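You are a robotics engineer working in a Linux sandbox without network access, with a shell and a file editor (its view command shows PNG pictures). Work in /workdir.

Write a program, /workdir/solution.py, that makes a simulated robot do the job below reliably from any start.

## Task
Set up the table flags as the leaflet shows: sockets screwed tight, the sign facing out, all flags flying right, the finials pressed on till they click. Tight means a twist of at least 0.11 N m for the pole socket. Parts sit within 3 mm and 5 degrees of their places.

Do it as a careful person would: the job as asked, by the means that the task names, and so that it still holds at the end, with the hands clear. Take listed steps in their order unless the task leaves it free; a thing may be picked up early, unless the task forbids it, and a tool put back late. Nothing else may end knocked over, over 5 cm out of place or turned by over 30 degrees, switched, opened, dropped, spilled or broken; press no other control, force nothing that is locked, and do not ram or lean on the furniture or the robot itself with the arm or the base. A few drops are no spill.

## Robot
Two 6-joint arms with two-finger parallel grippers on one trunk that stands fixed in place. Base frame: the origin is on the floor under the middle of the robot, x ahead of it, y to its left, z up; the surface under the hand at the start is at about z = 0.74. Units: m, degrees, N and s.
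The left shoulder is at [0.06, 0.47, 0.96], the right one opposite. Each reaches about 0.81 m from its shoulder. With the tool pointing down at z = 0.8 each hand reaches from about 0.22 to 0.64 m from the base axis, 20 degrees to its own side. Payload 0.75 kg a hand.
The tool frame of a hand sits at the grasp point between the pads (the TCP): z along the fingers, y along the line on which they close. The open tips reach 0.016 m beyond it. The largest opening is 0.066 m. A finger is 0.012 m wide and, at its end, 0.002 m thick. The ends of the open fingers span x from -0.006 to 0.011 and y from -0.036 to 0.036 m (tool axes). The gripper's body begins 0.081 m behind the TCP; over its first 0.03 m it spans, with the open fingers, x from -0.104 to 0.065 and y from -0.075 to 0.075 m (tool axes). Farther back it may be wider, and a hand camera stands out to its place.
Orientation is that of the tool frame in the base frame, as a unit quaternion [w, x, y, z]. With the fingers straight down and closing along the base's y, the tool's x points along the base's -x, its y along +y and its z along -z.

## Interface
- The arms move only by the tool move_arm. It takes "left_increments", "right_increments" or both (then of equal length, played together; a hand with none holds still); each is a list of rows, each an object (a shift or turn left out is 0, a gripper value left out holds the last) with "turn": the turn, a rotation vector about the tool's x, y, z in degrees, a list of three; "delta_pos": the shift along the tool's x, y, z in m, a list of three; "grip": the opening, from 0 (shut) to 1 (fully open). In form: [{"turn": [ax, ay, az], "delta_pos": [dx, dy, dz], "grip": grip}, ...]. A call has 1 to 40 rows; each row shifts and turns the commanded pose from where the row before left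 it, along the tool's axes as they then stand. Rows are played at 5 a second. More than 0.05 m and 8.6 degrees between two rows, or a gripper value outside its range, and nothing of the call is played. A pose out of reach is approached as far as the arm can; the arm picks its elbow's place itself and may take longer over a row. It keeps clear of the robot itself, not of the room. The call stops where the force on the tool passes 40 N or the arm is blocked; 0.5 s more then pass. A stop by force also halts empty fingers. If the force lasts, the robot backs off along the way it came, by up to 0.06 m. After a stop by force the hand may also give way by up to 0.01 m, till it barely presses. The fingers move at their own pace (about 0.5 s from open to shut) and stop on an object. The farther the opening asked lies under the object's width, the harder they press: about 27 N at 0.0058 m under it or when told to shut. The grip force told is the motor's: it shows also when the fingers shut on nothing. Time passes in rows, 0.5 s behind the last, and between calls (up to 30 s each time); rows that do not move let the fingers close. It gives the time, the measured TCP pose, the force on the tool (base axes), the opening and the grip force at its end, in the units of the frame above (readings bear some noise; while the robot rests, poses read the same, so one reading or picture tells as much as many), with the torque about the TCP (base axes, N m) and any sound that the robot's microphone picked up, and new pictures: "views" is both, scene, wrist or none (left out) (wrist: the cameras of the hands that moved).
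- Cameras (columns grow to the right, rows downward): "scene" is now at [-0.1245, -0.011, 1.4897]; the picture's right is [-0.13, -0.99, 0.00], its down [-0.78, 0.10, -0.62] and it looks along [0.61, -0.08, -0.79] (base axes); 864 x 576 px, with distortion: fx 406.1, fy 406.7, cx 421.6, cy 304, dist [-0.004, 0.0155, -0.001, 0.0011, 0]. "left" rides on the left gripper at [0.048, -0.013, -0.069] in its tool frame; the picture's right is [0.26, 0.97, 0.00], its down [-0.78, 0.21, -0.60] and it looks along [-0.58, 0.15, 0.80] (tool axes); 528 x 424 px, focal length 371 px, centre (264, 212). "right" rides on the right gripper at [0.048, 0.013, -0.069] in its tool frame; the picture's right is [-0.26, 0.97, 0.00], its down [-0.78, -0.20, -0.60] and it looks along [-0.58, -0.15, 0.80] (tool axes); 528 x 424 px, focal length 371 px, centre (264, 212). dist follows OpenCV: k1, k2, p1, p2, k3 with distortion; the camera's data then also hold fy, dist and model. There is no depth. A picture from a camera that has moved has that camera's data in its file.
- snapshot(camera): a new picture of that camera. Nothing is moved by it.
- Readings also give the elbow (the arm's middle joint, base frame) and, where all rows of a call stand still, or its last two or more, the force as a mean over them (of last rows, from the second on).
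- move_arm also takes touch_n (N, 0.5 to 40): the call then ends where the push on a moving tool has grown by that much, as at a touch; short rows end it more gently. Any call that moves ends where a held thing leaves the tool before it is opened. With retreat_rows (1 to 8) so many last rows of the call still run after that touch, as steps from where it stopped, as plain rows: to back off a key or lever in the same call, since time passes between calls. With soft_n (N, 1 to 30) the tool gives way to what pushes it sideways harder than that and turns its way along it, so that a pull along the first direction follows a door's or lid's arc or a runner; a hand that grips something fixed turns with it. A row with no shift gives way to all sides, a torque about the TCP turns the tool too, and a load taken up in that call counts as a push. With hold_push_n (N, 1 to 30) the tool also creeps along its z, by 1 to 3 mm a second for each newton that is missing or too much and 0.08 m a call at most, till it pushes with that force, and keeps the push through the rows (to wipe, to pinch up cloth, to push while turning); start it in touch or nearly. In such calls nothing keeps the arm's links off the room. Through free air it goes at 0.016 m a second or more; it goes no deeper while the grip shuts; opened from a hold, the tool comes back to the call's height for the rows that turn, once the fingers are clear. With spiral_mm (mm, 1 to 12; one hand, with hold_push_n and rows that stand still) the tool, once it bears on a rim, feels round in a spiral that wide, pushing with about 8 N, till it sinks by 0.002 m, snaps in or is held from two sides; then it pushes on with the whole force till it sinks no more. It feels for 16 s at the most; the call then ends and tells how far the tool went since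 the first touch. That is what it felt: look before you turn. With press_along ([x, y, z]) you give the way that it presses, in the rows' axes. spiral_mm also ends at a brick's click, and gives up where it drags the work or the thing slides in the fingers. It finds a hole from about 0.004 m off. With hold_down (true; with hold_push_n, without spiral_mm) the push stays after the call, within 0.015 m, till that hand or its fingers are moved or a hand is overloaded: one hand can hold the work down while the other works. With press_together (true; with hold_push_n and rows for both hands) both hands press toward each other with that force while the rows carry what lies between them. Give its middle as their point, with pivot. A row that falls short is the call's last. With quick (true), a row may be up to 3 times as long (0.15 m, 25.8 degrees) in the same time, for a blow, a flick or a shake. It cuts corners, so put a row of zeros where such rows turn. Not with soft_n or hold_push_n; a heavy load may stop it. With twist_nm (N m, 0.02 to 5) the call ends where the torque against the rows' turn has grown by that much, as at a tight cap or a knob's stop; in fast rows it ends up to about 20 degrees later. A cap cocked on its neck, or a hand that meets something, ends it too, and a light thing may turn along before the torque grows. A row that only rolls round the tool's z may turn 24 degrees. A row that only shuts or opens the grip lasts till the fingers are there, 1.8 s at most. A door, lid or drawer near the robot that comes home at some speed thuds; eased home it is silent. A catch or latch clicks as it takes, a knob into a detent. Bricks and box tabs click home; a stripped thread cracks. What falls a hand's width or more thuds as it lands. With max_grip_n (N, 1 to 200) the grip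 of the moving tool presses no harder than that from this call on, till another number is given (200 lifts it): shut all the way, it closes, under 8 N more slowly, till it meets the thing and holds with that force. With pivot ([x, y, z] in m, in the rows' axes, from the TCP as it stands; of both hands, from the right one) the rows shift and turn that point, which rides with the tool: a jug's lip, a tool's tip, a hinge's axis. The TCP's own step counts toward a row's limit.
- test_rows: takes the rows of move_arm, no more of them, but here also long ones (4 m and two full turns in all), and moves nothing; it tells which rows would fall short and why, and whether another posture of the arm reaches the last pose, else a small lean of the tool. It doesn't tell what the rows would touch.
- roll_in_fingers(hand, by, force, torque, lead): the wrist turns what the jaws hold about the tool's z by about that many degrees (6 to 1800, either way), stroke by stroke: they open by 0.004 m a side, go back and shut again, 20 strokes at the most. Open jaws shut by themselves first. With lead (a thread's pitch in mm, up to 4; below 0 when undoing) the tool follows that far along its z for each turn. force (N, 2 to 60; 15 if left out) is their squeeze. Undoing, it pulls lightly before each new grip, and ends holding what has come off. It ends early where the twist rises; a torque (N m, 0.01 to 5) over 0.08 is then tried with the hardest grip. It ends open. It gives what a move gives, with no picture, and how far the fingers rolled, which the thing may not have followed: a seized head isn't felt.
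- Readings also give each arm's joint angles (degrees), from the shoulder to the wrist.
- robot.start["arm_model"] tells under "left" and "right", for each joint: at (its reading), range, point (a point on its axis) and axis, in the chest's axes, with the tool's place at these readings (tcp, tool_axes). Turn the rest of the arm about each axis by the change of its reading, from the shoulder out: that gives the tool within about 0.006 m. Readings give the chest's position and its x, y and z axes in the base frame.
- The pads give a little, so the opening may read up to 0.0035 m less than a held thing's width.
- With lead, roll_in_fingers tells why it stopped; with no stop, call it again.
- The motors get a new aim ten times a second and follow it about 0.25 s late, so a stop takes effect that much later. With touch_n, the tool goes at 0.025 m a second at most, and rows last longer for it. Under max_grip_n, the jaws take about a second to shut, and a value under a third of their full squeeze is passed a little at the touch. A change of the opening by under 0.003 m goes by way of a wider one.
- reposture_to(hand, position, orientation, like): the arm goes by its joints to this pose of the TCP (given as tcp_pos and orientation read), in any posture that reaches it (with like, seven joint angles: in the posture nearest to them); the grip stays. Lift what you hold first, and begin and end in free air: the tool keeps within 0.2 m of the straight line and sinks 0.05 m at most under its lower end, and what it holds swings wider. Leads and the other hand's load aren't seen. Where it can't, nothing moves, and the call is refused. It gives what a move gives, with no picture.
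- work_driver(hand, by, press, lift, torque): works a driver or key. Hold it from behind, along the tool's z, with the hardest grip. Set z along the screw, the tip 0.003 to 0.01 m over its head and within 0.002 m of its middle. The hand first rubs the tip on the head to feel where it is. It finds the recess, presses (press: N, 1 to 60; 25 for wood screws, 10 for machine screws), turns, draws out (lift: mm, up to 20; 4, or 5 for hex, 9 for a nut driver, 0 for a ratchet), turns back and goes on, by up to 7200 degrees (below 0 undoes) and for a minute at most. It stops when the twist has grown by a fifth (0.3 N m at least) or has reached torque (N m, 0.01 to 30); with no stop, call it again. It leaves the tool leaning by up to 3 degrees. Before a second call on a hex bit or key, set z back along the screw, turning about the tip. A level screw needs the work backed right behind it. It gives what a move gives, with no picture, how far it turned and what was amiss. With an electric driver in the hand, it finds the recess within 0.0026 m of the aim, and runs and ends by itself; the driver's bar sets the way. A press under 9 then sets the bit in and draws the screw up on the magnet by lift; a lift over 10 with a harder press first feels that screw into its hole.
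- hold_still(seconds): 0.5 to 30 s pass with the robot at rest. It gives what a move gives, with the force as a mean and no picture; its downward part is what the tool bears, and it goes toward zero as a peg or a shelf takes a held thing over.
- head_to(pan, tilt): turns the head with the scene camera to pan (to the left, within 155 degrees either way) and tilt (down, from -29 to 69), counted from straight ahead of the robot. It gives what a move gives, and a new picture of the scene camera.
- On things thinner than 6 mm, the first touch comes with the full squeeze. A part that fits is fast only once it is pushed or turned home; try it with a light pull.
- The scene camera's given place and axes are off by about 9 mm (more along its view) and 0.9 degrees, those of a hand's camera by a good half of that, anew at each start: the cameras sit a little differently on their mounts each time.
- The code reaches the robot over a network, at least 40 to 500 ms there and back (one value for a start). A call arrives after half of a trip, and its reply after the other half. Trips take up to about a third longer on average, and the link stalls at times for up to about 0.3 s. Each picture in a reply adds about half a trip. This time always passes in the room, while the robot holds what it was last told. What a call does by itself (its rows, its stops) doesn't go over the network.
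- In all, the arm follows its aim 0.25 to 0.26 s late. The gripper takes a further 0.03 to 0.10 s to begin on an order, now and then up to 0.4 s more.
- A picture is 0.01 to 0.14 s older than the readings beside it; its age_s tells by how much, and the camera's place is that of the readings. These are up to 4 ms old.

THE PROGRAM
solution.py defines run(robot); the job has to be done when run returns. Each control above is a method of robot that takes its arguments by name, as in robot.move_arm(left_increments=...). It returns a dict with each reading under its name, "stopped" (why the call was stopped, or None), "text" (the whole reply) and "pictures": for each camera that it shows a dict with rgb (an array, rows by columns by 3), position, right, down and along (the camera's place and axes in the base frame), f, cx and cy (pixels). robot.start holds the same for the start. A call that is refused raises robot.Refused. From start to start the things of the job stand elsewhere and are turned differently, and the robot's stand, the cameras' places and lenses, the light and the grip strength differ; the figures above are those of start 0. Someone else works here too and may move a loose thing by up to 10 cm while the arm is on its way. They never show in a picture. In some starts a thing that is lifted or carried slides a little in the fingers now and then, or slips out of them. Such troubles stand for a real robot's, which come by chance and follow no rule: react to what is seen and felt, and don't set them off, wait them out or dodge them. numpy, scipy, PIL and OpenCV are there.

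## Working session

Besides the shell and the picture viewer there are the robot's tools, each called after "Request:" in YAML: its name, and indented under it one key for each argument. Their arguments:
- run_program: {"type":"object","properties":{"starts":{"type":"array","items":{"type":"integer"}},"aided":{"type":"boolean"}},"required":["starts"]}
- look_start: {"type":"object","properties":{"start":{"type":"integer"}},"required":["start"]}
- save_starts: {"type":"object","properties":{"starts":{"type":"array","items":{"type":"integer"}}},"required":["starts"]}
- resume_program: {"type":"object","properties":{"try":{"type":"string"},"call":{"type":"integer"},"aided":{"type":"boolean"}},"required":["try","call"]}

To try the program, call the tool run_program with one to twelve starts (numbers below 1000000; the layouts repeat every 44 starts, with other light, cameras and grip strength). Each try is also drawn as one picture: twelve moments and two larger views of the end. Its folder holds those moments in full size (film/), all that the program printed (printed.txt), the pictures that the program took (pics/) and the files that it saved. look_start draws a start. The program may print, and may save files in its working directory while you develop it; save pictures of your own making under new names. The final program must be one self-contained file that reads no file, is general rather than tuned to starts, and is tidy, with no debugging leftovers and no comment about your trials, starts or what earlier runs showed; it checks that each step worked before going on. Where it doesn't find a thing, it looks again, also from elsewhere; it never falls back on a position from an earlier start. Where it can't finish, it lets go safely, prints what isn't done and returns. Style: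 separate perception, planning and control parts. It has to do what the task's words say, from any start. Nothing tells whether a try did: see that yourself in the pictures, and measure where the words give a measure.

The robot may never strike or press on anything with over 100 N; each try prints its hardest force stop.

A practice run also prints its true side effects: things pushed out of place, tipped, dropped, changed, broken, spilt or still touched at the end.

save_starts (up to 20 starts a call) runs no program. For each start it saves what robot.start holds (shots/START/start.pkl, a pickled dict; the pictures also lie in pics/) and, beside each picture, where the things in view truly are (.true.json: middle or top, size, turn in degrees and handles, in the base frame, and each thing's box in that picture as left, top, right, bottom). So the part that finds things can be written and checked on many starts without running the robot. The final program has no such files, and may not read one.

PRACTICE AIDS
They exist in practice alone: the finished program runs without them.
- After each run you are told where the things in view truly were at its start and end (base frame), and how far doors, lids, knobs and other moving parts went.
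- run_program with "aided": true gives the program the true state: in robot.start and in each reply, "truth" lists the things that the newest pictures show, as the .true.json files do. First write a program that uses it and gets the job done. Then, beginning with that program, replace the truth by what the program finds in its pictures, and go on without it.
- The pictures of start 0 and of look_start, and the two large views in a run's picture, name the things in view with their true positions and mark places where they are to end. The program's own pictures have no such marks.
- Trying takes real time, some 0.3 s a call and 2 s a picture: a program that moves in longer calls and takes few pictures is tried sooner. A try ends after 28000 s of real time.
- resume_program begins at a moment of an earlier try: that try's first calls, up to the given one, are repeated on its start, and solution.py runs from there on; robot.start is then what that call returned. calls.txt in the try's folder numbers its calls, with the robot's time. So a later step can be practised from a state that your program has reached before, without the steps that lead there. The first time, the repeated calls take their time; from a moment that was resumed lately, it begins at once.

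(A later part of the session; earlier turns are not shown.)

```bash
cd /workdir && sed -n 1010,1560p solution.py
```

```text
def on_cloth(kind, in_hand):
    return kind == 'flag' and carry(inverse(in_hand), PAD)[1] < -0.03


def held_flat(kind, in_hand):
    return kind == 'sign' or on_cloth(kind, in_hand)


def centred(kind, in_hand):
    """The nearest pose in the hand that the two flat pads allow."""
    normal, axis, spot = in_hand[:3, 0], in_hand[:3, 2], carry(inverse(in_hand), PAD)
    if held_flat(kind, in_hand):
        swing, spot = turn_between(normal, [0, np.sign(normal[1]), 0]), spot * [0, 1, 1]
    elif kind == 'finial':
        swing, spot = np.eye(3), BALL * UP
    else:
        swing, spot = turn_between(axis, unit(axis * [1, 0, 1])), spot * UP
    return pose(carry(in_hand, spot) * [1, 0, 1], swing @ in_hand[:3, :3]) @ pose(-spot)


def tool_poses(kind, where, in_hand):
    """The tool's poses, with the fingers closing level, that hold a part at this pose."""
    first = -yaw_of(where @ inverse(in_hand)) if where[2, 2] > 0.9 else 0.0
    spins = first + np.arange(0, 360, 10) * DEG if kind in ROUND else [0.0]
    tools = [where @ pose(rotation=turn_z(angle)) @ inverse(in_hand) for angle in spins]
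    return [tool for tool in tools if abs(tool[2, 1]) < 0.09 or kind not in ROUND]


def backed(tool, distance=STAND_OFF):
    return tool @ pose([0, 0, -distance])


def visit(space, kind, where, rise, in_hand, keep=0.0):
    """The easiest way to take or leave a part that goes up by rise: (cost, tool pose, raised tool pose).

    A flag turns on its pole, so high up it may fly another way.
    """
    def moved(tool, swing, height):
        return shifted(where, height * UP) @ pose(rotation=turn_z(swing * DEG)) @ inverse(where) @ tool

    swings = range(-45, 46, 15) if kind == 'flag' and rise > HEIGHT[kind] else [0]
    runs = ([tool, backed(tool), moved(tool, swing, rise)] + [moved(tool, swing, 0.0)] * bool(swing)
            for tool in tool_poses(kind, where, in_hand) for swing in swings)
    cost, run = space.easiest(runs, lambda run: gap(run[0], run[2])[1], keep)
    return (cost, run[0], run[2]) if run else (cost, None, None)


# ---- where to look from ----

def viewpoint(space, mount, spot, slope, width=0.0, across=None):
    """A tool pose whose camera has a clear sight of a spot and so much round it: (cost, pose).

    The camera looks down at about the given slope and, if it can, at right angles to across.
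    """
    def aimed(heading, lean, distance):
        axes = grip_axes(heading * DEG, lean * DEG)
        ray = axes @ mount[:3, :3] @ unit([0, -0.28 if width else -0.12, 1])
        return [pose(spot - distance * ray - axes @ mount[:3, 3], axes)]

    def dislike(run):
        line = carry(run[0], mount[:3, 3]) - spot
        distance, ray = np.linalg.norm(line), unit(line)
        sight = spot + np.arange(0.03, distance, 0.008)[:, None] * ray
        blocked = space.room(np.c_[sight, np.full(len(sight), 0.005)]) < 0
        skew = 0.0 if across is None else ray @ unit(across * [1, 1, 0])
        return (5 * blocked + 6 * skew ** 2 + 6 * (np.arcsin(ray[2]) - slope) ** 2
                + ((distance - 0.13 - 0.45 * width) / 0.12) ** 2)

    choices = (aimed(*entry) for entry in product(range(-100, 101, 10), range(-20, 71, 15), (0.14, 0.18, 0.23, 0.29)))
    cost, run = space.easiest(choices, dislike, keep=0.012)
    return cost, run and run[0]


def side_step(space, view, mount, start, bearer):
    """Where a hand's camera, covered as in the view, sees a bearer's top better than at start; None if nowhere near."""
    def seen(tool):
        to_camera = inverse(tool @ mount)
        top = [carry(to_camera, bearer.top)]
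        return sum((cdist(points, top) < 0.045).sum() for _, points, _ in view.outline(bearer.solids(), to_camera))

    steps = product((0.0, -0.025, -0.05, -0.08, -0.11), (0.0, -0.02, 0.02, -0.04, 0.04), [0.0])
    goals = [shifted(start, turn_z(yaw_of(start)) @ step) for step in steps]
    runs = [between(start, goal, 4) for goal in goals if seen(goal) > 1.6 * seen(start) + 15]
    run = space.easiest(runs, lambda run: 12 * gap(start, run[-1])[0] - 0.1 * seen(run[-1]))[1]
    return run and run[-1]


def calibration_poses(hand):
    """Unlike tool poses from which the plinth is in full view, the farthest first."""
    sign = hand.linkage.sign
    for aside, slope, width, heading in ((0.02, 50, 0.35, 10), (0.06, 70, 0.2, 50), (0.04, 40, 0.15, 25)):
        spot, across = np.array([0.06, -sign * aside, PLINTH_Z]), turn_z(sign * heading * DEG)[:, 1]
        tool = viewpoint(hand.space(FULL_OPENING), hand.mount, spot, slope * DEG, width, across)[1]
        if tool is not None:
            yield tool


# ---- how to turn a socket ----

@dataclass
class Arc:
    """The headings between which a hand can turn a socket, and the one that points away from its shoulder."""
    merit: float = -np.inf
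    hand: object = None
    lean: float = 0.0
    low: float = 0.0
    high: float = 0.0
    outward: float = 0.0


def neck_grasp(lean):
    return grasp(28, lean)


def base_grasp(lean):
    """The fingertips on a socket's base, with their lowest corner just clear of the plinth."""
    return grasp(2.4 + 3.9 * np.cos(lean * DEG) + 6.4 * np.sin(lean * DEG), lean, shallow=5)


def outward(hand, spot):
    """The heading from a hand's shoulder to a spot."""
    away = spot - carry(hand.calibration.base, hand.linkage.shoulder)
    return np.arctan2(away[1], away[0])


def widest_arc(hand, socket):
    """The lean and headings that give a hand the longest strokes on a socket."""
    space, best = hand.space(0.030, ignore=[socket, hand.other]), Arc()
    away = outward(hand, socket.foot)
    headings = away + np.arange(-100, 101, 5) * DEG

    def free(lean, heading):
        where = pose(socket.foot, turn_z(heading))
        neck, base = (where @ inverse(hold(lean).in_hand) for hold in (neck_grasp, base_grasp))
        return space.posture(base) is not None and space.easiest([[neck, backed(neck)]])[0] < 3 + space.whim

    for lean in range(0, 71, 10):
        for is_free, group in groupby(headings, key=partial(free, lean)):
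            run = list(group)
            if is_free and len(run) > 4:
                merit = run[-1] - run[0] - 0.7 * lean * DEG
                best = max(best, Arc(merit, hand, lean, run[0], run[-1], away), key=lambda arc: arc.merit)
    return best


# ---- how to carry a part ----

# Once a part is held, a way may pass this much closer to things than a plan would.
LENIENCE = 0.003


@dataclass
class Carry:
    """How a part gets to its place: the hand that takes it and, if it must be gripped anew, where and how."""
    cost: float = np.inf
    hand: object = None
    hold: Grasp = None
    station: np.ndarray = None
    next_holds: dict = None


def stations(part, base, parts, lying=False):
    """Poses between the two arms at which a part can be gripped anew: on the board, or in the air."""
    middle = base[1, 3]
    if part.kind not in SET_DOWN:
        yaws = (0,) if part.kind in ROUND else (-20, 0, 20)
        return [pose([base[0, 3] + x, middle + y, 0.86], turn_z(yaw * DEG))
                for x, y, yaw in product((0.24, 0.30), (-0.06, 0, 0.06), yaws)]
    spots = [np.array([x, middle + y, BOARD_Z])
             for x, y in product((-0.125, -0.085, -0.045), (-0.1, -0.05, 0, 0.05, 0.1, 0.2))]
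    others = np.concatenate([FIXED_BEADS] + [other.beads() for other in parts if other is not part])
    spots = [spot for spot in spots if cdist([spot], others[:, :3]).min() > 0.045]
    if lying:
        return [shifted(rest, spot) for spot in spots[::2] for rest, _ in resting_poses(part.kind)[1::2]]
    return [pose(spot) for spot in spots]


def grasp_costs(space, kind, grasps, where, rise):
    """The cost of each grasp that can take or leave a part at this pose."""
    costs = {hold: visit(space, kind, where, rise, hold.in_hand)[0] for hold in grasps}
    return {hold: cost for hold, cost in costs.items() if np.isfinite(cost)}


def best_grasp(space, kind, costs, where, rise):
    """Of grasps with their costs so far, the best that also serves at this pose: (cost, grasp, tool pose)."""
    best = np.inf, None, None
    for hold in sorted(costs, key=lambda hold: costs[hold] + hold.cost):
        if costs[hold] + hold.cost < best[0]:
            cost, tool, _ = visit(space, kind, where, rise, hold.in_hand)
            best = min(best, (costs[hold] + hold.cost + cost, hold, tool), key=lambda entry: entry[0])
    return best


def taking_space(taker, part, giver_spheres):
    """The room for a hand that takes a part from the other one, with its fingers open and shut."""
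    space = taker.space(OPENING[part.kind], ignore=[part, taker.other], also=giver_spheres)
    space.moving = np.r_[space.moving, hand_beads(WIDTH[part.kind])[:2 * len(FINGER_BEADS)]]
    return space


def plan_passing(part, giver, taker, next_holds, extra, limit, lying=False):
    """The easiest way, costing under limit, for the giver to bring a part to where the taker gets a next hold."""
    kind, best = part.kind, Carry(limit)
    least = extra + min((cost + hold.cost for hold, cost in next_holds.items()), default=np.inf)
    if least >= limit or taker.load is part and taker is not giver:
        return Carry()
    space, lift = giver.space(OPENING[kind], ignore=[part, giver.other]), LIFT if kind in SET_DOWN else 0.0
    if giver.load is part:
        picks = {Grasp(giver.in_hand, 0.0): 0.0}
    else:
        picks = grasp_costs(space, kind, PASSING_GRASPS[kind], part.pose, part.rise)
    for station in stations(part, giver.calibration.base, giver.parts, lying):
        first, hold, tool = best_grasp(space, kind, picks, station, lift)
        if first + least < best.cost:
            there = [] if kind in SET_DOWN else [giver.spheres(tool), giver.spheres(backed(tool))]
            second = best_grasp(taking_space(taker, part, there), kind, next_holds, station, lift)[0]
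            best = min(best, Carry(first + extra + second, giver, hold, station, next_holds), key=lambda way: way.cost)
    return best if best.hand else Carry()


def plan_carry(hands, part, seat, rise):
    """The easiest way to bring a part, loose or held, to a seat that it goes down into from rise above."""
    kind, best = part.kind, Carry()
    holder = next((hand for hand in hands if hand.load is part), None)
    spaces = {hand: hand.space(OPENING[kind], ignore=[part, hand.other]) for hand in hands}
    if holder and not on_cloth(kind, holder.in_hand):
        if np.isfinite(visit(spaces[holder], kind, seat, rise, holder.in_hand, -LENIENCE)[0]):
            return Carry(0.0, holder)
    fits = {hand: grasp_costs(spaces[hand], kind, FITTING_GRASPS[kind], seat, rise) for hand in hands}
    for hand in [] if holder else hands:
        cost, hold, _ = best_grasp(spaces[hand], kind, fits[hand], part.pose, part.rise)
        best = min(best, Carry(cost, hand, hold), key=lambda way: way.cost)
    pairs = [(giver, taker) for giver, taker in product(hands, hands) if giver is not taker or kind in SET_DOWN]
    detours = [(giver, taker, fits[taker], 2.0, False) for giver, taker in pairs]
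    if kind in SET_DOWN and not part.upright:
        detours += [(giver, taker, fits[taker], 4.0, True) for giver, taker in pairs]
    if kind not in SET_DOWN and holder:
        any_hold = dict.fromkeys(FITTING_GRASPS[kind] + PASSING_GRASPS[kind], 0.0)
        detours += [(holder, holder.other, any_hold, 30.0, False)]
    for giver, taker, next_holds, extra, lying in detours:
        detour = plan_passing(part, giver, taker, next_holds, extra, best.cost, lying)
        best = min(best, detour, key=lambda way: way.cost)
    return best


def plan_swing(hands, finial):
    """The hand and tool pose with which a seated finial is best gripped."""
    best, holds = (np.inf, None, None), dict.fromkeys(FITTING_GRASPS['finial'], 0.0)
    for hand in hands:
        space = hand.space(OPENING['finial'], ignore=[finial, hand.other])
        cost, _, tool = best_grasp(space, 'finial', holds, finial.pose, 0.0)
        best = min(best, (cost, hand, tool), key=lambda entry: entry[0])
    return best[1:]


# ======================================================================================
# Control
# ======================================================================================

# ---- moving an arm ----

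TRIM_RATE = np.array([0.3, 0.3, 0.3, 0.2, 0.2, 0.2])
# The rows' small errors add up, so the commanded pose is only well known for so many of them.
ROWS_TRUSTED = 40


class Setback(Exception):
    """A step did not work out; the job may try it again."""


class Lost(Setback):
    """A part is not where it was thought to be, and has to be found anew."""


class Servo:
    """Moves one soft arm by joint angles, allowing for the weight and friction that hold each joint back."""

    def __init__(self, robot, side):
        self.robot, self.side, self.linkage = robot, side, Linkage(side)
        self.read(robot.start)
        self.command, self.command_known, self.rows_played = self.q, False, 0
        self.drift, self.trim = np.zeros(6), np.zeros((2, 6))
        self.heard_snap = False

    def read(self, reply):
        self.reply = reply
        w, x, y, z = reply[self.side + '_orientation']
        self.told = pose(reply[self.side + '_tcp_pos'], Rotation.from_quat([x, y, z, w]).as_matrix())
        angles = np.delete(reply[self.side + '_joint angles'], 2) * DEG
        miss = self.told[:3, 3] - self.linkage.tool(angles)[:3, 3]
        self.q = angles + np.linalg.lstsq(self.linkage.jacobian(angles)[:3], miss, rcond=0.05)[0]
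        self.opening = reply[self.side + '_opening']
        self.force = np.array(reply[self.side + '_ft_force'])

    def lead(self, q, way):
        """How far each joint's aim must lie from its reading for it to turn this way, or to rest."""
        levers = self.linkage.levers(q)
        slack = JOINT_SLACK + JOINT_LOADED_SLACK * np.abs(levers)
        return -JOINT_SAG * levers + way * slack + np.select([way < 0, way > 0], self.trim, self.trim.mean(0))

    def rows_to(self, aims):
        """The rows that take the command through these joint aims."""
        rows, last = [], self.linkage.tool(self.command)
        for aim in map(self.linkage.tool, aims):
            shift, swing = gap(last, aim)
            for now in between(last, aim, int(max(shift / 0.048, swing / (8.4 * DEG))) + 1):
                step = to_twist(inverse(last) @ now)
                rows.append({'delta_pos': step[:3].tolist(), 'turn': (step[3:] / DEG).tolist()})
                last = now
        return rows

    def take_in(self, reply):
        before = self.q
        self.read(reply)
        self.drift = np.clip(self.drift + (self.q - before) / (0.4 * DEG), -1, 1)
        self.heard_snap |= bool(re.search(r'heard:.*(snap|click)', reply['text']))
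        if re.search('now the measured one|out of reach', reply['text']):
            self.command, self.command_known = self.q, False

    def play(self, aims=(), opening=None, **options):
        """Sets the opening, if one is given, then goes through the aims. False if a twist limit ended it."""
        rows = [] if opening is None else [{'grip': float(np.clip(opening / FULL_OPENING, 0, 1))}]
        rows = rows + self.rows_to(aims) or [{}]
        self.command = aims[-1] if len(aims) else self.command
        self.rows_played += len(rows)
        for first in range(0, len(rows), 40):
            try:
                reply = self.robot.move_arm(**{self.side + '_increments': rows[first:first + 40]}, **options)
            except self.robot.Refused as refusal:
                self.command, self.command_known = self.q, False
                raise Setback(f'the {self.side} arm refused a move: {refusal}') from refusal
            self.take_in(reply)
            stopped = self.reply['stopped']
            if stopped and 'torque grew' in self.reply['text']:
                return False
            if stopped or 'out of reach' in self.reply['text']:
                raise Setback(f'the {self.side} arm was stopped: {stopped or "out of reach"}')
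        return True

    def anchor(self):
        """Rows count from the commanded pose, which is not told; this sets it outright."""
        aim = self.command if self.command_known else self.q + self.lead(self.q, np.zeros(6))
        tool = self.linkage.tool(aim)
        with suppress(self.robot.Refused):
            self.take_in(self.robot.reposture_to(
                hand=self.side, position=tool[:3, 3].tolist(), like=np.insert(aim / DEG, 2, 0).tolist(),
                orientation=np.roll(Rotation.from_matrix(tool[:3, :3]).as_quat(), 1).tolist()))
            self.command, self.command_known, self.rows_played = aim, True, 0

    def follow(self, path, bend=0.0, free=True, exact=False, **options):
        """Goes through joint readings. bend is what a push takes; in free air the friction is learned.

        The motors ignore the last millimetre of a move; an exact one ends in a small roll that wakes them.
        """
        if not self.command_known:
            self.anchor()
        aims, last, way = [], self.q, np.zeros(6)
        for q in path:
            way = np.where(np.abs(q - last) > 0.01 * DEG, np.sign(q - last), way)
            aims.append(q + self.lead(q, way) + bend)
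            last = q
        if exact:
            aims.insert(-1, aims[-1] + np.array([0, 0, 0, 0, 0, -1.2 * DEG * (way[5] or 1)]))
        if not self.play(aims, **options):
            return False
        if free:
            short = np.clip(last - self.q, -0.4 * DEG, 0.4 * DEG) * (way != 0) * TRIM_RATE
            self.trim = np.clip(0.98 * self.trim + short * np.where([way < 0, way > 0], 1.0, 0.5), -DEG, DEG)
        return True


class Hand(Servo):
    """One arm with its gripper and camera. It takes and gives true poses."""

    def __init__(self, robot, side, base, parts):
        super().__init__(robot, side)
        self.calibration, self.parts = Calibration(self.linkage, base), parts
        self.mount = inverse(self.told) @ View(robot.start['pictures'][side]).told
        self.other, self.load, self.in_hand, self.load_width, self.whim = None, None, None, 0.0, 0.0
        self.board = np.eye(4)

    @property
    def home(self):
        sign = self.linkage.sign
        return self.calibration.base @ pose([0.30, -0.40 * sign, 1.08], grip_axes(0.3 * sign, 0))

    @property
    def tool(self):
        return self.calibration.true_tool(self.q, self.drift)

    @property
    def held(self):
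        return self.tool @ self.in_hand

    def take_in(self, reply):
        super().take_in(reply)
        if self.load and ('left the tool' in (reply['stopped'] or '') or self.opening < 0.6 * self.load_width - 0.0006):
            part, self.load, self.command, self.command_known = self.load, None, self.q, False
            raise Lost(f'the {part.kind} slipped out of the {self.side} hand')
        if self.load:
            self.load.pose = self.held

    def spheres(self, tool=None):
        """The room that this arm takes, now or with the tool at a pose; the robot wants a margin round its links."""
        q = self.q if tool is None else self.calibration.joints(tool)
        spheres = Space(self.calibration, hand_beads(self.opening), None).spheres(q)
        spheres[spheres[:, 3] > 0.03, 3] += 0.018
        return spheres

    def space(self, opening=None, ignore=(), loaded=False, also=()):
        """The free space for this hand, bare or with its load."""
        moving = hand_beads(self.opening if opening is None else opening)
        if loaded and self.load:
            moving = np.r_[moving, carry_beads(self.in_hand, BEADS[self.load.kind])]
        obstacles = [part.beads() for part in self.parts if part is not self.load and part not in ignore]
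        if self.other not in ignore:
            obstacles.append(self.other.spheres())
        return Space(self.calibration, moving, np.concatenate([FIXED_BEADS, *obstacles, *also]), self.whim)

    # ---- moving ----

    def postures(self, tools):
        """Joint readings for a run of tool poses."""
        path, drift, last = [], self.drift, self.q
        for tool in tools:
            q = self.calibration.joints(tool, drift)
            if q is None or np.abs(q - last).max() > 40 * DEG:
                raise Setback(f'the {self.side} arm cannot follow a straight way')
            drift = np.clip(drift + (q - last) / (0.4 * DEG), -1, 1)
            path.append(q)
            last = q
        return path

    def slide(self, goal, step=0.012, **options):
        """Moves the tool on a straight line."""
        shift, swing = gap(self.tool, goal)
        count = int(max(shift / step, swing / (6 * DEG))) + 1
        return self.follow(self.postures(between(self.tool, goal, count)), **options)

    def nudge(self, goal, point, push=0.0, exact=True, **options):
        """One small move that puts a point of the tool over its place, and may push it down.

        The big joints stick and land coarsely, so small errors are left to the wrist.
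        """
        tool, effect = self.tool, self.linkage.jacobian(self.q, point)
        error = np.r_[carry(goal, point) - carry(tool, point), to_twist(goal @ inverse(tool))[3:]]
        care = 1 / np.array([0.25 * MM, 0.25 * MM, 1.5 * MM, 0.7 * DEG, 0.7 * DEG, 0.7 * DEG])
        used = np.ones(6, bool)
        for _ in range(2):
            rows = effect * used * care[:, None]
            step = np.linalg.solve(rows.T @ rows + np.eye(6) / (4 * DEG) ** 2, rows.T @ (error * care))
            used = np.abs(step) >= np.array([0.15, 0.18, 0.22, 0, 0, 0]) * DEG
        count = int(np.linalg.norm(error[:3]) / 0.004) + 1
        path = list(np.linspace(self.q, self.q + step, count + 1)[1:])
        return self.follow(path, bend=-push * effect[2] / JOINT_STIFFNESS, exact=exact, **options)

    def settle(self, goal, point=PAD, tolerance=0.001, angle=1.5 * DEG, rounds=4):
        """Corrects the tool's pose till a point that rides with it is over its place."""
        if self.rows_played > ROWS_TRUSTED:
            self.anchor()
        for _ in range(rounds):
            miss = carry(goal, point) - carry(self.tool, point)
            if np.hypot(*miss[:2]) < tolerance and abs(miss[2]) < 0.002 and gap(self.tool, goal)[1] < angle:
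                return
            self.nudge(goal, point)

    def travel(self, goal, opening=None):
        """Goes round whatever is in the way to a pose in free air."""
        space = self.space(max(self.opening, opening or 0), loaded=True)
        target = space.posture(goal)
        way = None if target is None else space.route(self.q, target) or space.route(self.q, target, margin=0.006)
        if way is None:
            raise Setback(f'the {self.side} hand has no free way')
        for q in way:
            self.follow(space.steps(self.q, q, 0.03, 7.5 * DEG), opening=opening)
            opening = None
        self.anchor()

    def go_home(self):
        if gap(self.tool, self.home)[0] > 0.03:
            self.travel(self.home)

    def grip(self, opening, force=200):
        self.play(opening=opening, max_grip_n=force)

    # ---- looking ----

    def finger_solids(self):
        return fingers(self.opening) + fingers(self.opening, KNUCKLE)

    def bare_picture(self):
        self.play(views='wrist')
        return View(self.reply['pictures'][self.side])

    def picture(self):
        """A picture from the hand at rest, with the fingers of both hands as its covers."""
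        view = self.bare_picture()
        view.pose = self.tool @ self.mount
        view.covers = ([solid.at(inverse(self.mount)) for solid in self.finger_solids()]
                       + [solid.at(inverse(view.pose) @ self.other.tool) for solid in self.other.finger_solids()])
        return view

    def find_mount(self):
        """Measures the camera's place on the hand from the fingers in its pictures."""
        shots = []
        for opening in (0.046, FULL_OPENING):
            self.grip(opening)
            shots.insert(0, (self.bare_picture(), self.opening))
        fit = fit_mount(shots, self.mount)
        if fit.support > 0.45:
            self.mount = fit.pose
        return fit

    def landmarks(self, with_board):
        groups = [PLINTH, SLOT_RIM] + [part.solids() for part in self.parts if part.fitted and part.kind == 'socket']
        groups += [[STUD[0].at(pose(stud))] for stud in STUDS
                   if not any(np.linalg.norm(part.foot - stud) < 0.03 for part in self.parts)]
        return groups + [[solid.at(self.board)] for solid in BOARD + WOODWORK if with_board]

    def find_load(self, view):
        """How the load sits in the fingers; where it fits badly, it may have slid or swung in them.

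        A flat thing is seen edge on, which tells no more than the pads do.
        """
        kind = self.load.kind
        guess = centred(kind, self.in_hand)
        sight, pads = sight_of(view, kind, guess, inverse(self.mount)), inverse(guess) @ pose(PAD)
        if held_flat(kind, guess):
            doubt = seen_from(pads, spread(np.array([4, 0.3, 4]), np.array([0.4, 4, 0.4])))
            return replace(fit_pose([sight], guess, doubt), pose=guess, covariance=doubt)
        fit = fit_pose([sight], guess, seen_from(pads, spread(np.array([2, 0.8, 2]), np.array([1.5, 3, 1.5]))))
        if fit.support < 0.6:
            wide = seen_from(pads, spread(np.array([5, 0.8, 5]), np.array([2, 9, 2])))
            fit = max(fit, fit_pose([sight], guess, wide, tries=6), key=lambda fit: fit.score)
        return fit

    def find_plinth(self, view, tool, afresh):
        """Fits the board's frame as seen from the tool. Afresh, the long edges may match far along themselves."""
        raised = [part for part in self.parts if part.foot[2] > PLINTH_Z - 0.005 and part is not self.load]
        screens = [solid for part in raised if not (part.fitted and part.kind == 'socket') for solid in part.solids()]
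        sights = [Sight(view.behind(screens), self.landmarks(with_board=afresh), inverse(self.mount))]
        slides = [(0, y, 0) for y in np.arange(-0.06, 0.061, 0.004) if afresh]
        return fit_pose(sights, inverse(tool), seen_from(tool, view.doubt), slides=slides)

    def look(self, afresh=False):
        """Takes a picture, and measures in it how the load sits and where the hand is by the plinth."""
        view = self.picture()
        if self.load:
            view.load_fit = self.find_load(view)
```

```bash
cd /workdir && sed -n 1560,2000p solution.py
```

```text
            view.load_fit = self.find_load(view)
            if view.load_fit.good:
                self.in_hand = view.load_fit.pose
            view.covers += [solid.at(inverse(self.mount) @ self.in_hand) for solid in SHAPES[self.load.kind]]
        tool, view.doubt = self.calibration.predict(self.q, self.drift)
        view.fit = self.find_plinth(view, tool, afresh)
        if view.fit.support > 0.45 and view.fit.points > 40:
            before, view.doubt = view.doubt, seen_from(inverse(tool), view.fit.covariance)
            self.calibration.correct(to_twist(inverse(tool) @ inverse(view.fit.pose)), before, view.doubt)
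        view.pose = self.tool @ self.mount
        if self.load:
            self.load.pose = self.held
        return view

    def find(self, view, kind, guess, doubt):
        """Fits a part near a guessed pose in one of this hand's pictures."""
        doubt = doubt + seen_from(inverse(guess) @ self.tool, view.doubt)
        view = view.behind([solid for part in self.parts for solid in part.solids()
                            if part.fitted and np.linalg.norm((part.foot - guess[:3, 3])[:2]) > 0.03])
        return fit_pose([sight_of(view, kind, guess, inverse(view.pose))], guess, doubt)


# ---- taking and passing parts ----

LEAST_SUPPORT = {'socket': 0.55, 'finial': 0.55, 'pole': 0.35, 'flag': 0.35, 'sign': 0.35}


def calibrate(hand):
    """Learns anew how an arm bends, from pictures of the plinth."""
    hand.other.go_home()
    hand.calibration, supports = Calibration(hand.linkage, hand.calibration.base), []
    for tool in calibration_poses(hand):
        hand.travel(tool, FULL_OPENING)
        supports.append(hand.look(afresh=True).fit.support)
    hand.go_home()
    if sum(supports) < 3 * (0.77 - 0.08 * hand.whim):
        raise Setback(f'the {hand.side} hand does not find its bearings')


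def look_at(hands, spot, slope):
    """Has the hand that can do it best take a picture of a spot: (hand, view)."""
    options = [(*viewpoint(hand.space(FULL_OPENING, ignore=[hand.other]), hand.mount, spot, slope), hand)
               for hand in hands]
    _, tool, hand = min(options, key=lambda option: option[0])
    if tool is None:
        raise Setback('no hand can get a close look')
    hand.other.go_home()
    hand.travel(tool, FULL_OPENING)
    return hand, hand.look()


def close_on(hand, part, tool, doubt):
    """Goes to a tool pose on a part, following the part with the camera, and shuts the fingers on it."""
    on_part, where = inverse(part.pose) @ tool, part.pose
    middle = pose(carry(on_part, PAD))
    hand.travel(backed(tool), OPENING[part.kind])
    for distance, share in ((0.018, 1.0), (0.0, 0.1)):
        fit = hand.find(hand.look(), part.kind, where, seen_from(middle, doubt * share))
        if not fit.good or fit.support < LEAST_SUPPORT[part.kind]:
            raise Lost(f'the {part.kind} is not where it was')
        where = part.pose = fit.pose
        hand.slide(backed(where @ on_part, distance))
    hand.settle(where @ on_part)
    hand.grip(0)
    if abs(hand.opening + 0.0014 - (0.002 if on_cloth(part.kind, inverse(on_part)) else WIDTH[part.kind])) > 0.0022:
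        raise Lost(f'the fingers missed the {part.kind}')
    hand.load, hand.load_width, hand.in_hand = part, hand.opening, centred(part.kind, inverse(hand.tool) @ where)


def take(hand, part, hold, giver=None):
    """Grips a part as planned, and lifts it or has the giver let go of it."""
    space = hand.space(OPENING[part.kind], ignore=[part] if giver else [part, hand.other])
    tool = visit(space, part.kind, part.pose, 0.0 if giver else part.rise, hold.in_hand, -LENIENCE)[1]
    if tool is None:
        raise Setback(f'the {hand.side} hand cannot reach the {part.kind}')
    if giver:
        close_on(hand, part, tool, spread(3.5, 2.0))
        let_go(giver)
    else:
        hand.other.go_home()
        close_on(hand, part, tool, resting_doubt(part.pose, 4, 2, 1.5, 0.4 if part.upright else 3))
        hand.slide(shifted(hand.tool, part.rise * UP), step=0.006)
    if not hand.look().load_fit.good and hand.load_width < 0.002:
        hand.load = None
        raise Lost(f'the {part.kind} did not come along')


def let_go(hand):
    """Opens the fingers and draws them back, as far as the arm allows."""
    hand.load = None
    hand.grip(hand.load_width + 0.022)
    with suppress(Setback):
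        hand.slide(backed(hand.tool))


def hover(hand, where, rise):
    """Brings the load to rise above a pose. Gives the tool's pose for the load at that pose."""
    kind = hand.load.kind
    for _ in range(3):
        in_hand = hand.in_hand
        _, tool, raised = visit(hand.space(OPENING[kind], ignore=[hand.other]), kind, where, rise, in_hand, -LENIENCE)
        if tool is None:
            raise Setback(f'the {hand.side} hand cannot bring the {kind} to its place')
        hand.other.go_home()
        hand.travel(raised)
        hand.look()
        if angle_between(in_hand[:3, 2], hand.in_hand[:3, 2]) < 4 * DEG:
            break
    return tool


def aligned(hand, where):
    """The tool's pose that has the load at this pose; all but the sign keep their own heading."""
    held = hand.held
    if hand.load.kind != 'sign':
        where = pose(where[:3, 3], turn_between(held[:3, 2], where[:3, 2]) @ held[:3, :3])
    return where @ inverse(hand.in_hand)


def sink(hand, mouth, depth, force):
    """Lowers the load into a mouth till it stops under a push of force, or snaps in. Gives how deep it went."""
    foot, push = hand.in_hand[:3, 3], 0.0
    level, up = aligned(hand, mouth), mouth[:3, 2] if mouth[2, 2] > 0.9 else UP
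    for _ in range(40):
        reached = mouth[2, 3] - hand.held[2, 3]
        stride = 0.002 if push else np.clip(depth - reached - 0.002, 0.003, 0.025 if reached > 0.005 else 0.003)
        hand.nudge(shifted(level, -(reached + stride) * up), foot, push, free=reached + stride < -0.002)
        gained = mouth[2, 3] - hand.held[2, 3] - reached
        if gained < 0.0008 and push >= force or reached + gained > depth + 0.005 or hand.heard_snap:
            break
        if gained < 0.0008 or gained > 0.002:
            push = np.clip(push + (force / 2 if gained < 0.0008 else -force / 2), 0, force)
    reached = mouth[2, 3] - hand.held[2, 3]
    hand.follow([hand.q], free=False)
    return reached


def set_down(hand, station):
    """Puts the load on the board and lets go of it."""
    part, hand.heard_snap = hand.load, False
    hover(hand, station, 0.015)
    hand.settle(aligned(hand, shifted(station, 0.006 * UP)), hand.in_hand[:3, 3])
    sink(hand, station, 0.004, 1.0)
    part.pose = pose(np.r_[hand.held[:2, 3], station[2, 3]], station[:3, :3])
    let_go(hand)


def lay_down(hand):
    """Leaves the load on a free spot of the board."""
    part = hand.load
    space = hand.space(OPENING[part.kind], ignore=[hand.other])
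    spots = [pose([x, y, BOARD_Z]) for x, y in product((-0.12, -0.06, -0.02), np.arange(-0.2, 0.31, 0.05))]
    spots = [spot for spot in spots if cdist(Part(part.kind, spot).beads()[:, :3], space.obstacles[:, :3]).min() > 0.03]
    if spots:
        set_down(hand, min(spots, key=lambda spot: visit(space, part.kind, spot, 0.015, hand.in_hand)[0]))


def hand_over(giver, station, next_holds):
    """Passes the load to the other hand in the air, in the easiest of the given holds."""
    part, taker = giver.load, giver.other
    hover(giver, station, 0.0)
    space = taking_space(taker, part, [giver.spheres(), giver.spheres(backed(giver.tool))])
    hold = best_grasp(space, part.kind, next_holds, part.pose, 0.0)[1]
    if hold is None:
        raise Setback(f'the {taker.side} hand cannot take the {part.kind} over')
    take(taker, part, hold, giver)


def fetch(hands, part, seat, rise):
    """Gets a part into a hand that can bring it to its seat, and gives that hand."""
    for _ in range(7):
        way = plan_carry(hands, part, seat, rise)
        if way.hand is None:
            raise Setback(f'neither hand can bring the {part.kind} to its place')
        if way.hand.load is not part:
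            take(way.hand, part, way.hold)
        elif way.station is None:
            return way.hand
        elif part.kind in SET_DOWN:
            set_down(way.hand, way.station)
        else:
            hand_over(way.hand, way.station, way.next_holds)
    raise Setback(f'the {part.kind} could not be passed on')


# ---- fitting one part into another ----

@dataclass
class Joint:
    """How deep a part goes over or into its bearer, how hard it is pushed, and how well it must be aimed."""
    depth: float
    force: float
    tolerance: float
    angle: float = 1.5 * DEG

    @property
    def rise(self):
        return self.depth + 0.014

    def is_home(self, reached):
        """A part that sinks too deep has gone down beside its bearer."""
        return 0.9 * self.depth - 0.0022 < reached < self.depth + min(0.0045, 0.35 * self.depth)


JOINTS = {'socket': Joint(0.007, 2, 0.0010), 'sign': Joint(0.007, 3, 0.0010, 0.6 * DEG),
          'pole': Joint(0.027, 3, 0.0007), 'flag': Joint(HEIGHT['mast'], 3, 0.0007), 'finial': Joint(0.0074, 5, 0.0007)}
BEARER_DOUBT = {'socket': spread(np.array([1.5, 1.5, 0.5]), 0.5), 'pole': spread(np.array([1.5, 1.5, 0.7]), 0.9),
                'mast': spread(np.array([2, 2, 0.7]), np.array([1, 1, 2.5]))}


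def mouth_of(kind, where):
    top = carry(where, HEIGHT[kind] * UP)
    return pose(top, where[:3, :3] if kind == 'slot' else turn_between(UP, where[:3, 2]))


class Aim:
    """Where a hand must take its load's foot to meet the top of a bearer, as pictures of both have shown it."""

    def __init__(self, hand, bearer):
        self.hand, self.bearer, self.watcher = hand, bearer, None
        self.pose, self.doubt = mouth_of(bearer.kind, bearer.pose), spread(2.5, 0.8)
        self.ray, self.depth_doubt = np.array([1.0, 0, 0]), 0.001

    @property
    def miss(self):
        """The load's pose as seen from the mouth."""
        return to_twist(inverse(self.pose) @ self.hand.held)

    def post_watcher(self, tools):
        """Brings the other hand's camera to the side, clear of this hand at the given poses."""
        hand, other = self.hand, self.hand.other
        space = other.space(FULL_OPENING, also=[hand.spheres(tool) for tool in tools])
        sight = self.bearer.top - carry(hand.tool, hand.mount[:3, 3])
        slope, width = (18 * DEG, 0.0) if self.bearer.kind in BEARER_DOUBT else (32 * DEG, 0.15)
        tool = viewpoint(space, other.mount, self.bearer.top, slope, width, across=sight)[1]
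        if tool is not None:
            other.travel(tool, FULL_OPENING)
            self.watcher, self.ray = other, unit(self.bearer.top - carry(tool, other.mount[:3, 3]))

    def find_bearer(self, hand, view):
        """The bearer in a picture. What belongs to the plinth is as well known as the hand's place."""
        kind, where = self.bearer.kind, self.bearer.pose
        if kind in BEARER_DOUBT:
            return hand.find(view, kind, where, BEARER_DOUBT[kind])
        return replace(view.fit, pose=where, covariance=seen_from(inverse(where) @ hand.tool, view.doubt))

    def take_in(self, load, bearer, blur=np.zeros(3)):
        """Takes in one picture's fits of the load and the bearer, with more doubt along blur. True if they served."""
        if not (load.good and bearer.good):
            return False
        believed = self.hand.held
        seen = self.pose @ inverse(mouth_of(self.bearer.kind, bearer.pose)) @ load.pose
        frame = inverse(pose(load.pose[:3, 3]))
        noise = (seen_from(frame @ load.pose, load.covariance) + seen_from(frame @ bearer.pose, bearer.covariance)
                 + spread(0.15, 0.2))
        noise[:3, :3] += np.outer(blur, blur)
        keyed = self.bearer.kind == 'slot'
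        swing = to_twist(believed @ inverse(seen))[3:] if keyed else np.cross(seen[:3, 2], believed[:3, 2])
        gain = self.doubt @ np.linalg.inv(self.doubt + noise)
        step = gain @ np.r_[believed[:3, 3] - seen[:3, 3], swing]
        self.pose = pose(self.pose[:3, 3] + step[:3], turn(step[3:] * [1, 1, keyed]) @ self.pose[:3, :3])
        self.doubt = self.doubt - gain @ self.doubt
        return True

    def glance(self, jolt=0.0):
        """Looks with the holding hand's camera. After a touch the load may have shifted by jolt, in mm and degrees."""
        hand, before = self.hand, self.hand.held
        view = hand.look()
        self.pose = hand.held @ inverse(before) @ self.pose
        shift, swing = gap(before, hand.held)
        self.doubt = self.doubt + spread(0.6 + jolt + shift / MM, 0.3 + jolt + swing / DEG)
        if self.take_in(replace(view.load_fit, pose=hand.held), self.find_bearer(hand, view)):
            self.depth_doubt = 0.006
        return view

    def glance_round_load(self):
        """Where the load hides the bearer from its own hand's camera, the hand steps aside for a look."""
        hand, view = self.hand, self.glance(jolt=0.5)
        start = shifted(hand.tool, (self.pose[2, 3] + 0.010 - hand.held[2, 3]) * UP)
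        aside = side_step(hand.space(loaded=True), view, hand.mount, start, self.bearer)
        if aside is not None:
            hand.slide(start)
            hand.slide(aside)
            self.glance(jolt=1.0)
            hand.slide(start)

    def observe(self, jolt=0.0):
        """Looks with both cameras."""
        hand, watcher = self.hand, self.watcher
        self.glance(jolt)
        if watcher:
            view = watcher.look()
            bearer = self.find_bearer(watcher, view.behind(hand.load.solids()))
            guess = mouth_of(self.bearer.kind, bearer.pose) @ inverse(self.pose) @ hand.held
            load = watcher.find(view, hand.load.kind, guess, spread(2.0 + jolt / 2, 1.0 + jolt))
            self.take_in(load, bearer, self.depth_doubt * self.ray)

    def line_up(self, joint, offset):
        """Brings the load just over a pose that is given from the mouth, till the pictures show it there."""
        hand = self.hand
        for count in range(5):
            height = 0.003 if count or hand.held[2, 3] < (self.pose @ offset)[2, 3] + 0.009 else 0.007
            goal = aligned(hand, shifted(self.pose @ offset, height * UP))
            hand.settle(goal, hand.in_hand[:3, 3], 0.8 * joint.tolerance, joint.angle, rounds=6)
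            self.observe()
            skew = gap(hand.tool, aligned(hand, self.pose @ offset))[1]
            miss = (hand.held - self.pose @ offset)[:3, 3]
            if np.hypot(*miss[:2]) < joint.tolerance and skew < 1.5 * joint.angle and miss[2] < 0.006:
                return


def withdraw(hand, height):
    hand.slide(shifted(hand.tool, max(height, 0.002) * UP), step=0.006, free=False)


def plug(aim, joint, offset):
    """One try to put a round part on, aimed a little aside. True if it went all the way."""
    hand = aim.hand
    aim.line_up(joint, pose(offset))
    reached = sink(hand, aim.pose @ pose(offset), joint.depth, joint.force)
    if hand.heard_snap if hand.load.kind == 'finial' else joint.is_home(reached):
        return True
    withdraw(hand, max(reached, 0) + 0.004)
    return False


SIGN_TILT, SIGN_INSET, SIGN_DIP = 4 * DEG, 0.004, 0.0045
SIGN_PROBES = np.array([-0.4, -1.1, 0.3, -1.8, 1.0, -0.4, -2.5, 1.7]) * MM


def tilted_sign(end, tilt, corner):
    """The sign's pose from the slot's mouth, with the lower corner of one end so far from its place."""
    pivot = np.array([0, end * 0.06, 0])
    return pose(pivot + corner, turn([-end * tilt, 0, 0])) @ pose(-pivot)


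def highest_corner(offset):
    """The height of the sign's higher foot corner, from a twist of its pose."""
    return offset[2] + 0.06 * abs(offset[3])


def slot_in(aim, joint, offset):
    """One try to put the sign in: a corner first, then along to the slot's end, then level. True if it is in."""
    hand = aim.hand
    end = np.sign(hand.tool[1, 0] - 0.5 * hand.tool[1, 2])

    def corner():
        return carry(hand.in_hand, [0, end * 0.06, 0])

    def corner_from_mouth():
        return carry(inverse(aim.pose) @ hand.tool, corner())

    def over(aside, inset, height, tilt=SIGN_TILT):
        return aligned(hand, aim.pose @ tilted_sign(end, tilt, [aside, -end * inset, height]))

    aim.line_up(joint, tilted_sign(end, SIGN_TILT, [0, -end * SIGN_INSET, 0]))
    for aside in SIGN_PROBES + offset[0] / 3:
        hand.settle(over(aside, SIGN_INSET, 0.0025), corner(), 0.0004, joint.angle, rounds=3)
        for depth in (0.0005, 0.003, SIGN_DIP):
            hand.nudge(over(aside, SIGN_INSET, -depth), corner(), free=False, exact=depth < 0.001)
        aim.observe(jolt=0.7)
        if corner_from_mouth()[2] < -0.002:
            break
        withdraw(hand, 0.003)
    else:
        return False
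    aside = corner_from_mouth()[0]
    for beyond in (0.003, 0.005):
        for height, share in ((-SIGN_DIP, 1), (-0.006, 0.6), (-0.007, 0.3), (-0.0075, 0)):
            hand.nudge(over(aside, -beyond, height, share * SIGN_TILT), corner(), free=False, exact=False)
        sink(hand, aim.pose @ pose([aside, end * 0.001, 0]), joint.depth, joint.force)
        aim.observe(jolt=2.0)
        if abs(aim.miss[0]) < 0.0024 and highest_corner(aim.miss) < -0.0025:
            return True
        if corner_from_mouth()[2] > -0.002:
            break
    withdraw(hand, 0.012)
    return False


# Along and across the watching camera's line of sight.
SEARCH_OFFSETS = np.array([(0, 0, 0), (0, 0, 0), (1.3, 0, 0), (-1.3, 0, 0), (2.6, 0, 0), (-2.6, 0, 0), (0, 1.1, 0),
                           (0, -1.1, 0)]) * MM


def mate(hand, bearer, seat):
    """Puts the load over or into its bearer, and keeps hold of it. Gives the hand that has the best view of it."""
    kind, hand.heard_snap = hand.load.kind, False
    joint = JOINTS[kind]
    seated = hover(hand, seat, joint.rise)
    aim = Aim(hand, bearer)
    aim.post_watcher([seated, backed(seated)])
    offsets = SEARCH_OFFSETS @ turn_z(np.arctan2(aim.ray[1], aim.ray[0])).T
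    try:
        for count, offset in enumerate(offsets):
            if kind in ('pole', 'flag') and count < 2:
                aim.glance_round_load()
            aim.observe(jolt=0.5)
            if (slot_in if kind == 'sign' else plug)(aim, joint, offset):
                return aim.watcher if aim.watcher and kind == 'sign' else hand
        raise Setback(f'the {kind} does not go onto the {bearer.kind}')
    except Setback:
        if hand.load:
            withdraw(hand, aim.pose[2, 3] + 0.014 - hand.held[2, 3])
        raise


def swing_flag(hand):
    """Turns the held flag or finial round its pole till the flag flies to the right."""
    for _ in range(3):
        error = yaw_of(hand.held)
        if abs(error) < 1.0 * DEG:
            return
        count = int(abs(error) / (4 * DEG)) + 1
        flags = [hand.held @ pose(rotation=turn_z(-error * k / count)) for k in range(1, count + 1)]
        hand.follow(hand.postures([flag @ inverse(hand.in_hand) for flag in flags]), free=False)
        hand.look()


# ---- screwing ----

THREAD_TURN, THREAD_LENGTH = 1090 * DEG, 0.003
SNUG_TWIST, TIGHT_TWIST = 0.10, 0.15


class Screwing:
    """Turns a socket down its stud: in long strokes by its neck, then in short ones by its knurled base."""

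    def __init__(self, socket, stud):
        self.socket, self.stud, self.turned, self.arc, self.hold = socket, stud, 0.0, None, None

    def tool_at(self, heading):
        self.socket.pose = pose(self.stud + max(0, 1 - self.turned / THREAD_TURN) * THREAD_LENGTH * UP)
        return pose(self.socket.foot, turn_z(heading)) @ inverse(self.hold.in_hand)

    def heading(self):
        return self.arc.outward + yaw_of(pose(rotation=turn_z(-self.arc.outward)) @ self.arc.hand.tool)

    def sweep(self, goal, step, **options):
        hand, start = self.arc.hand, self.heading()
        headings = np.linspace(start, goal, int(abs(goal - start) / step) + 2)[1:]
```

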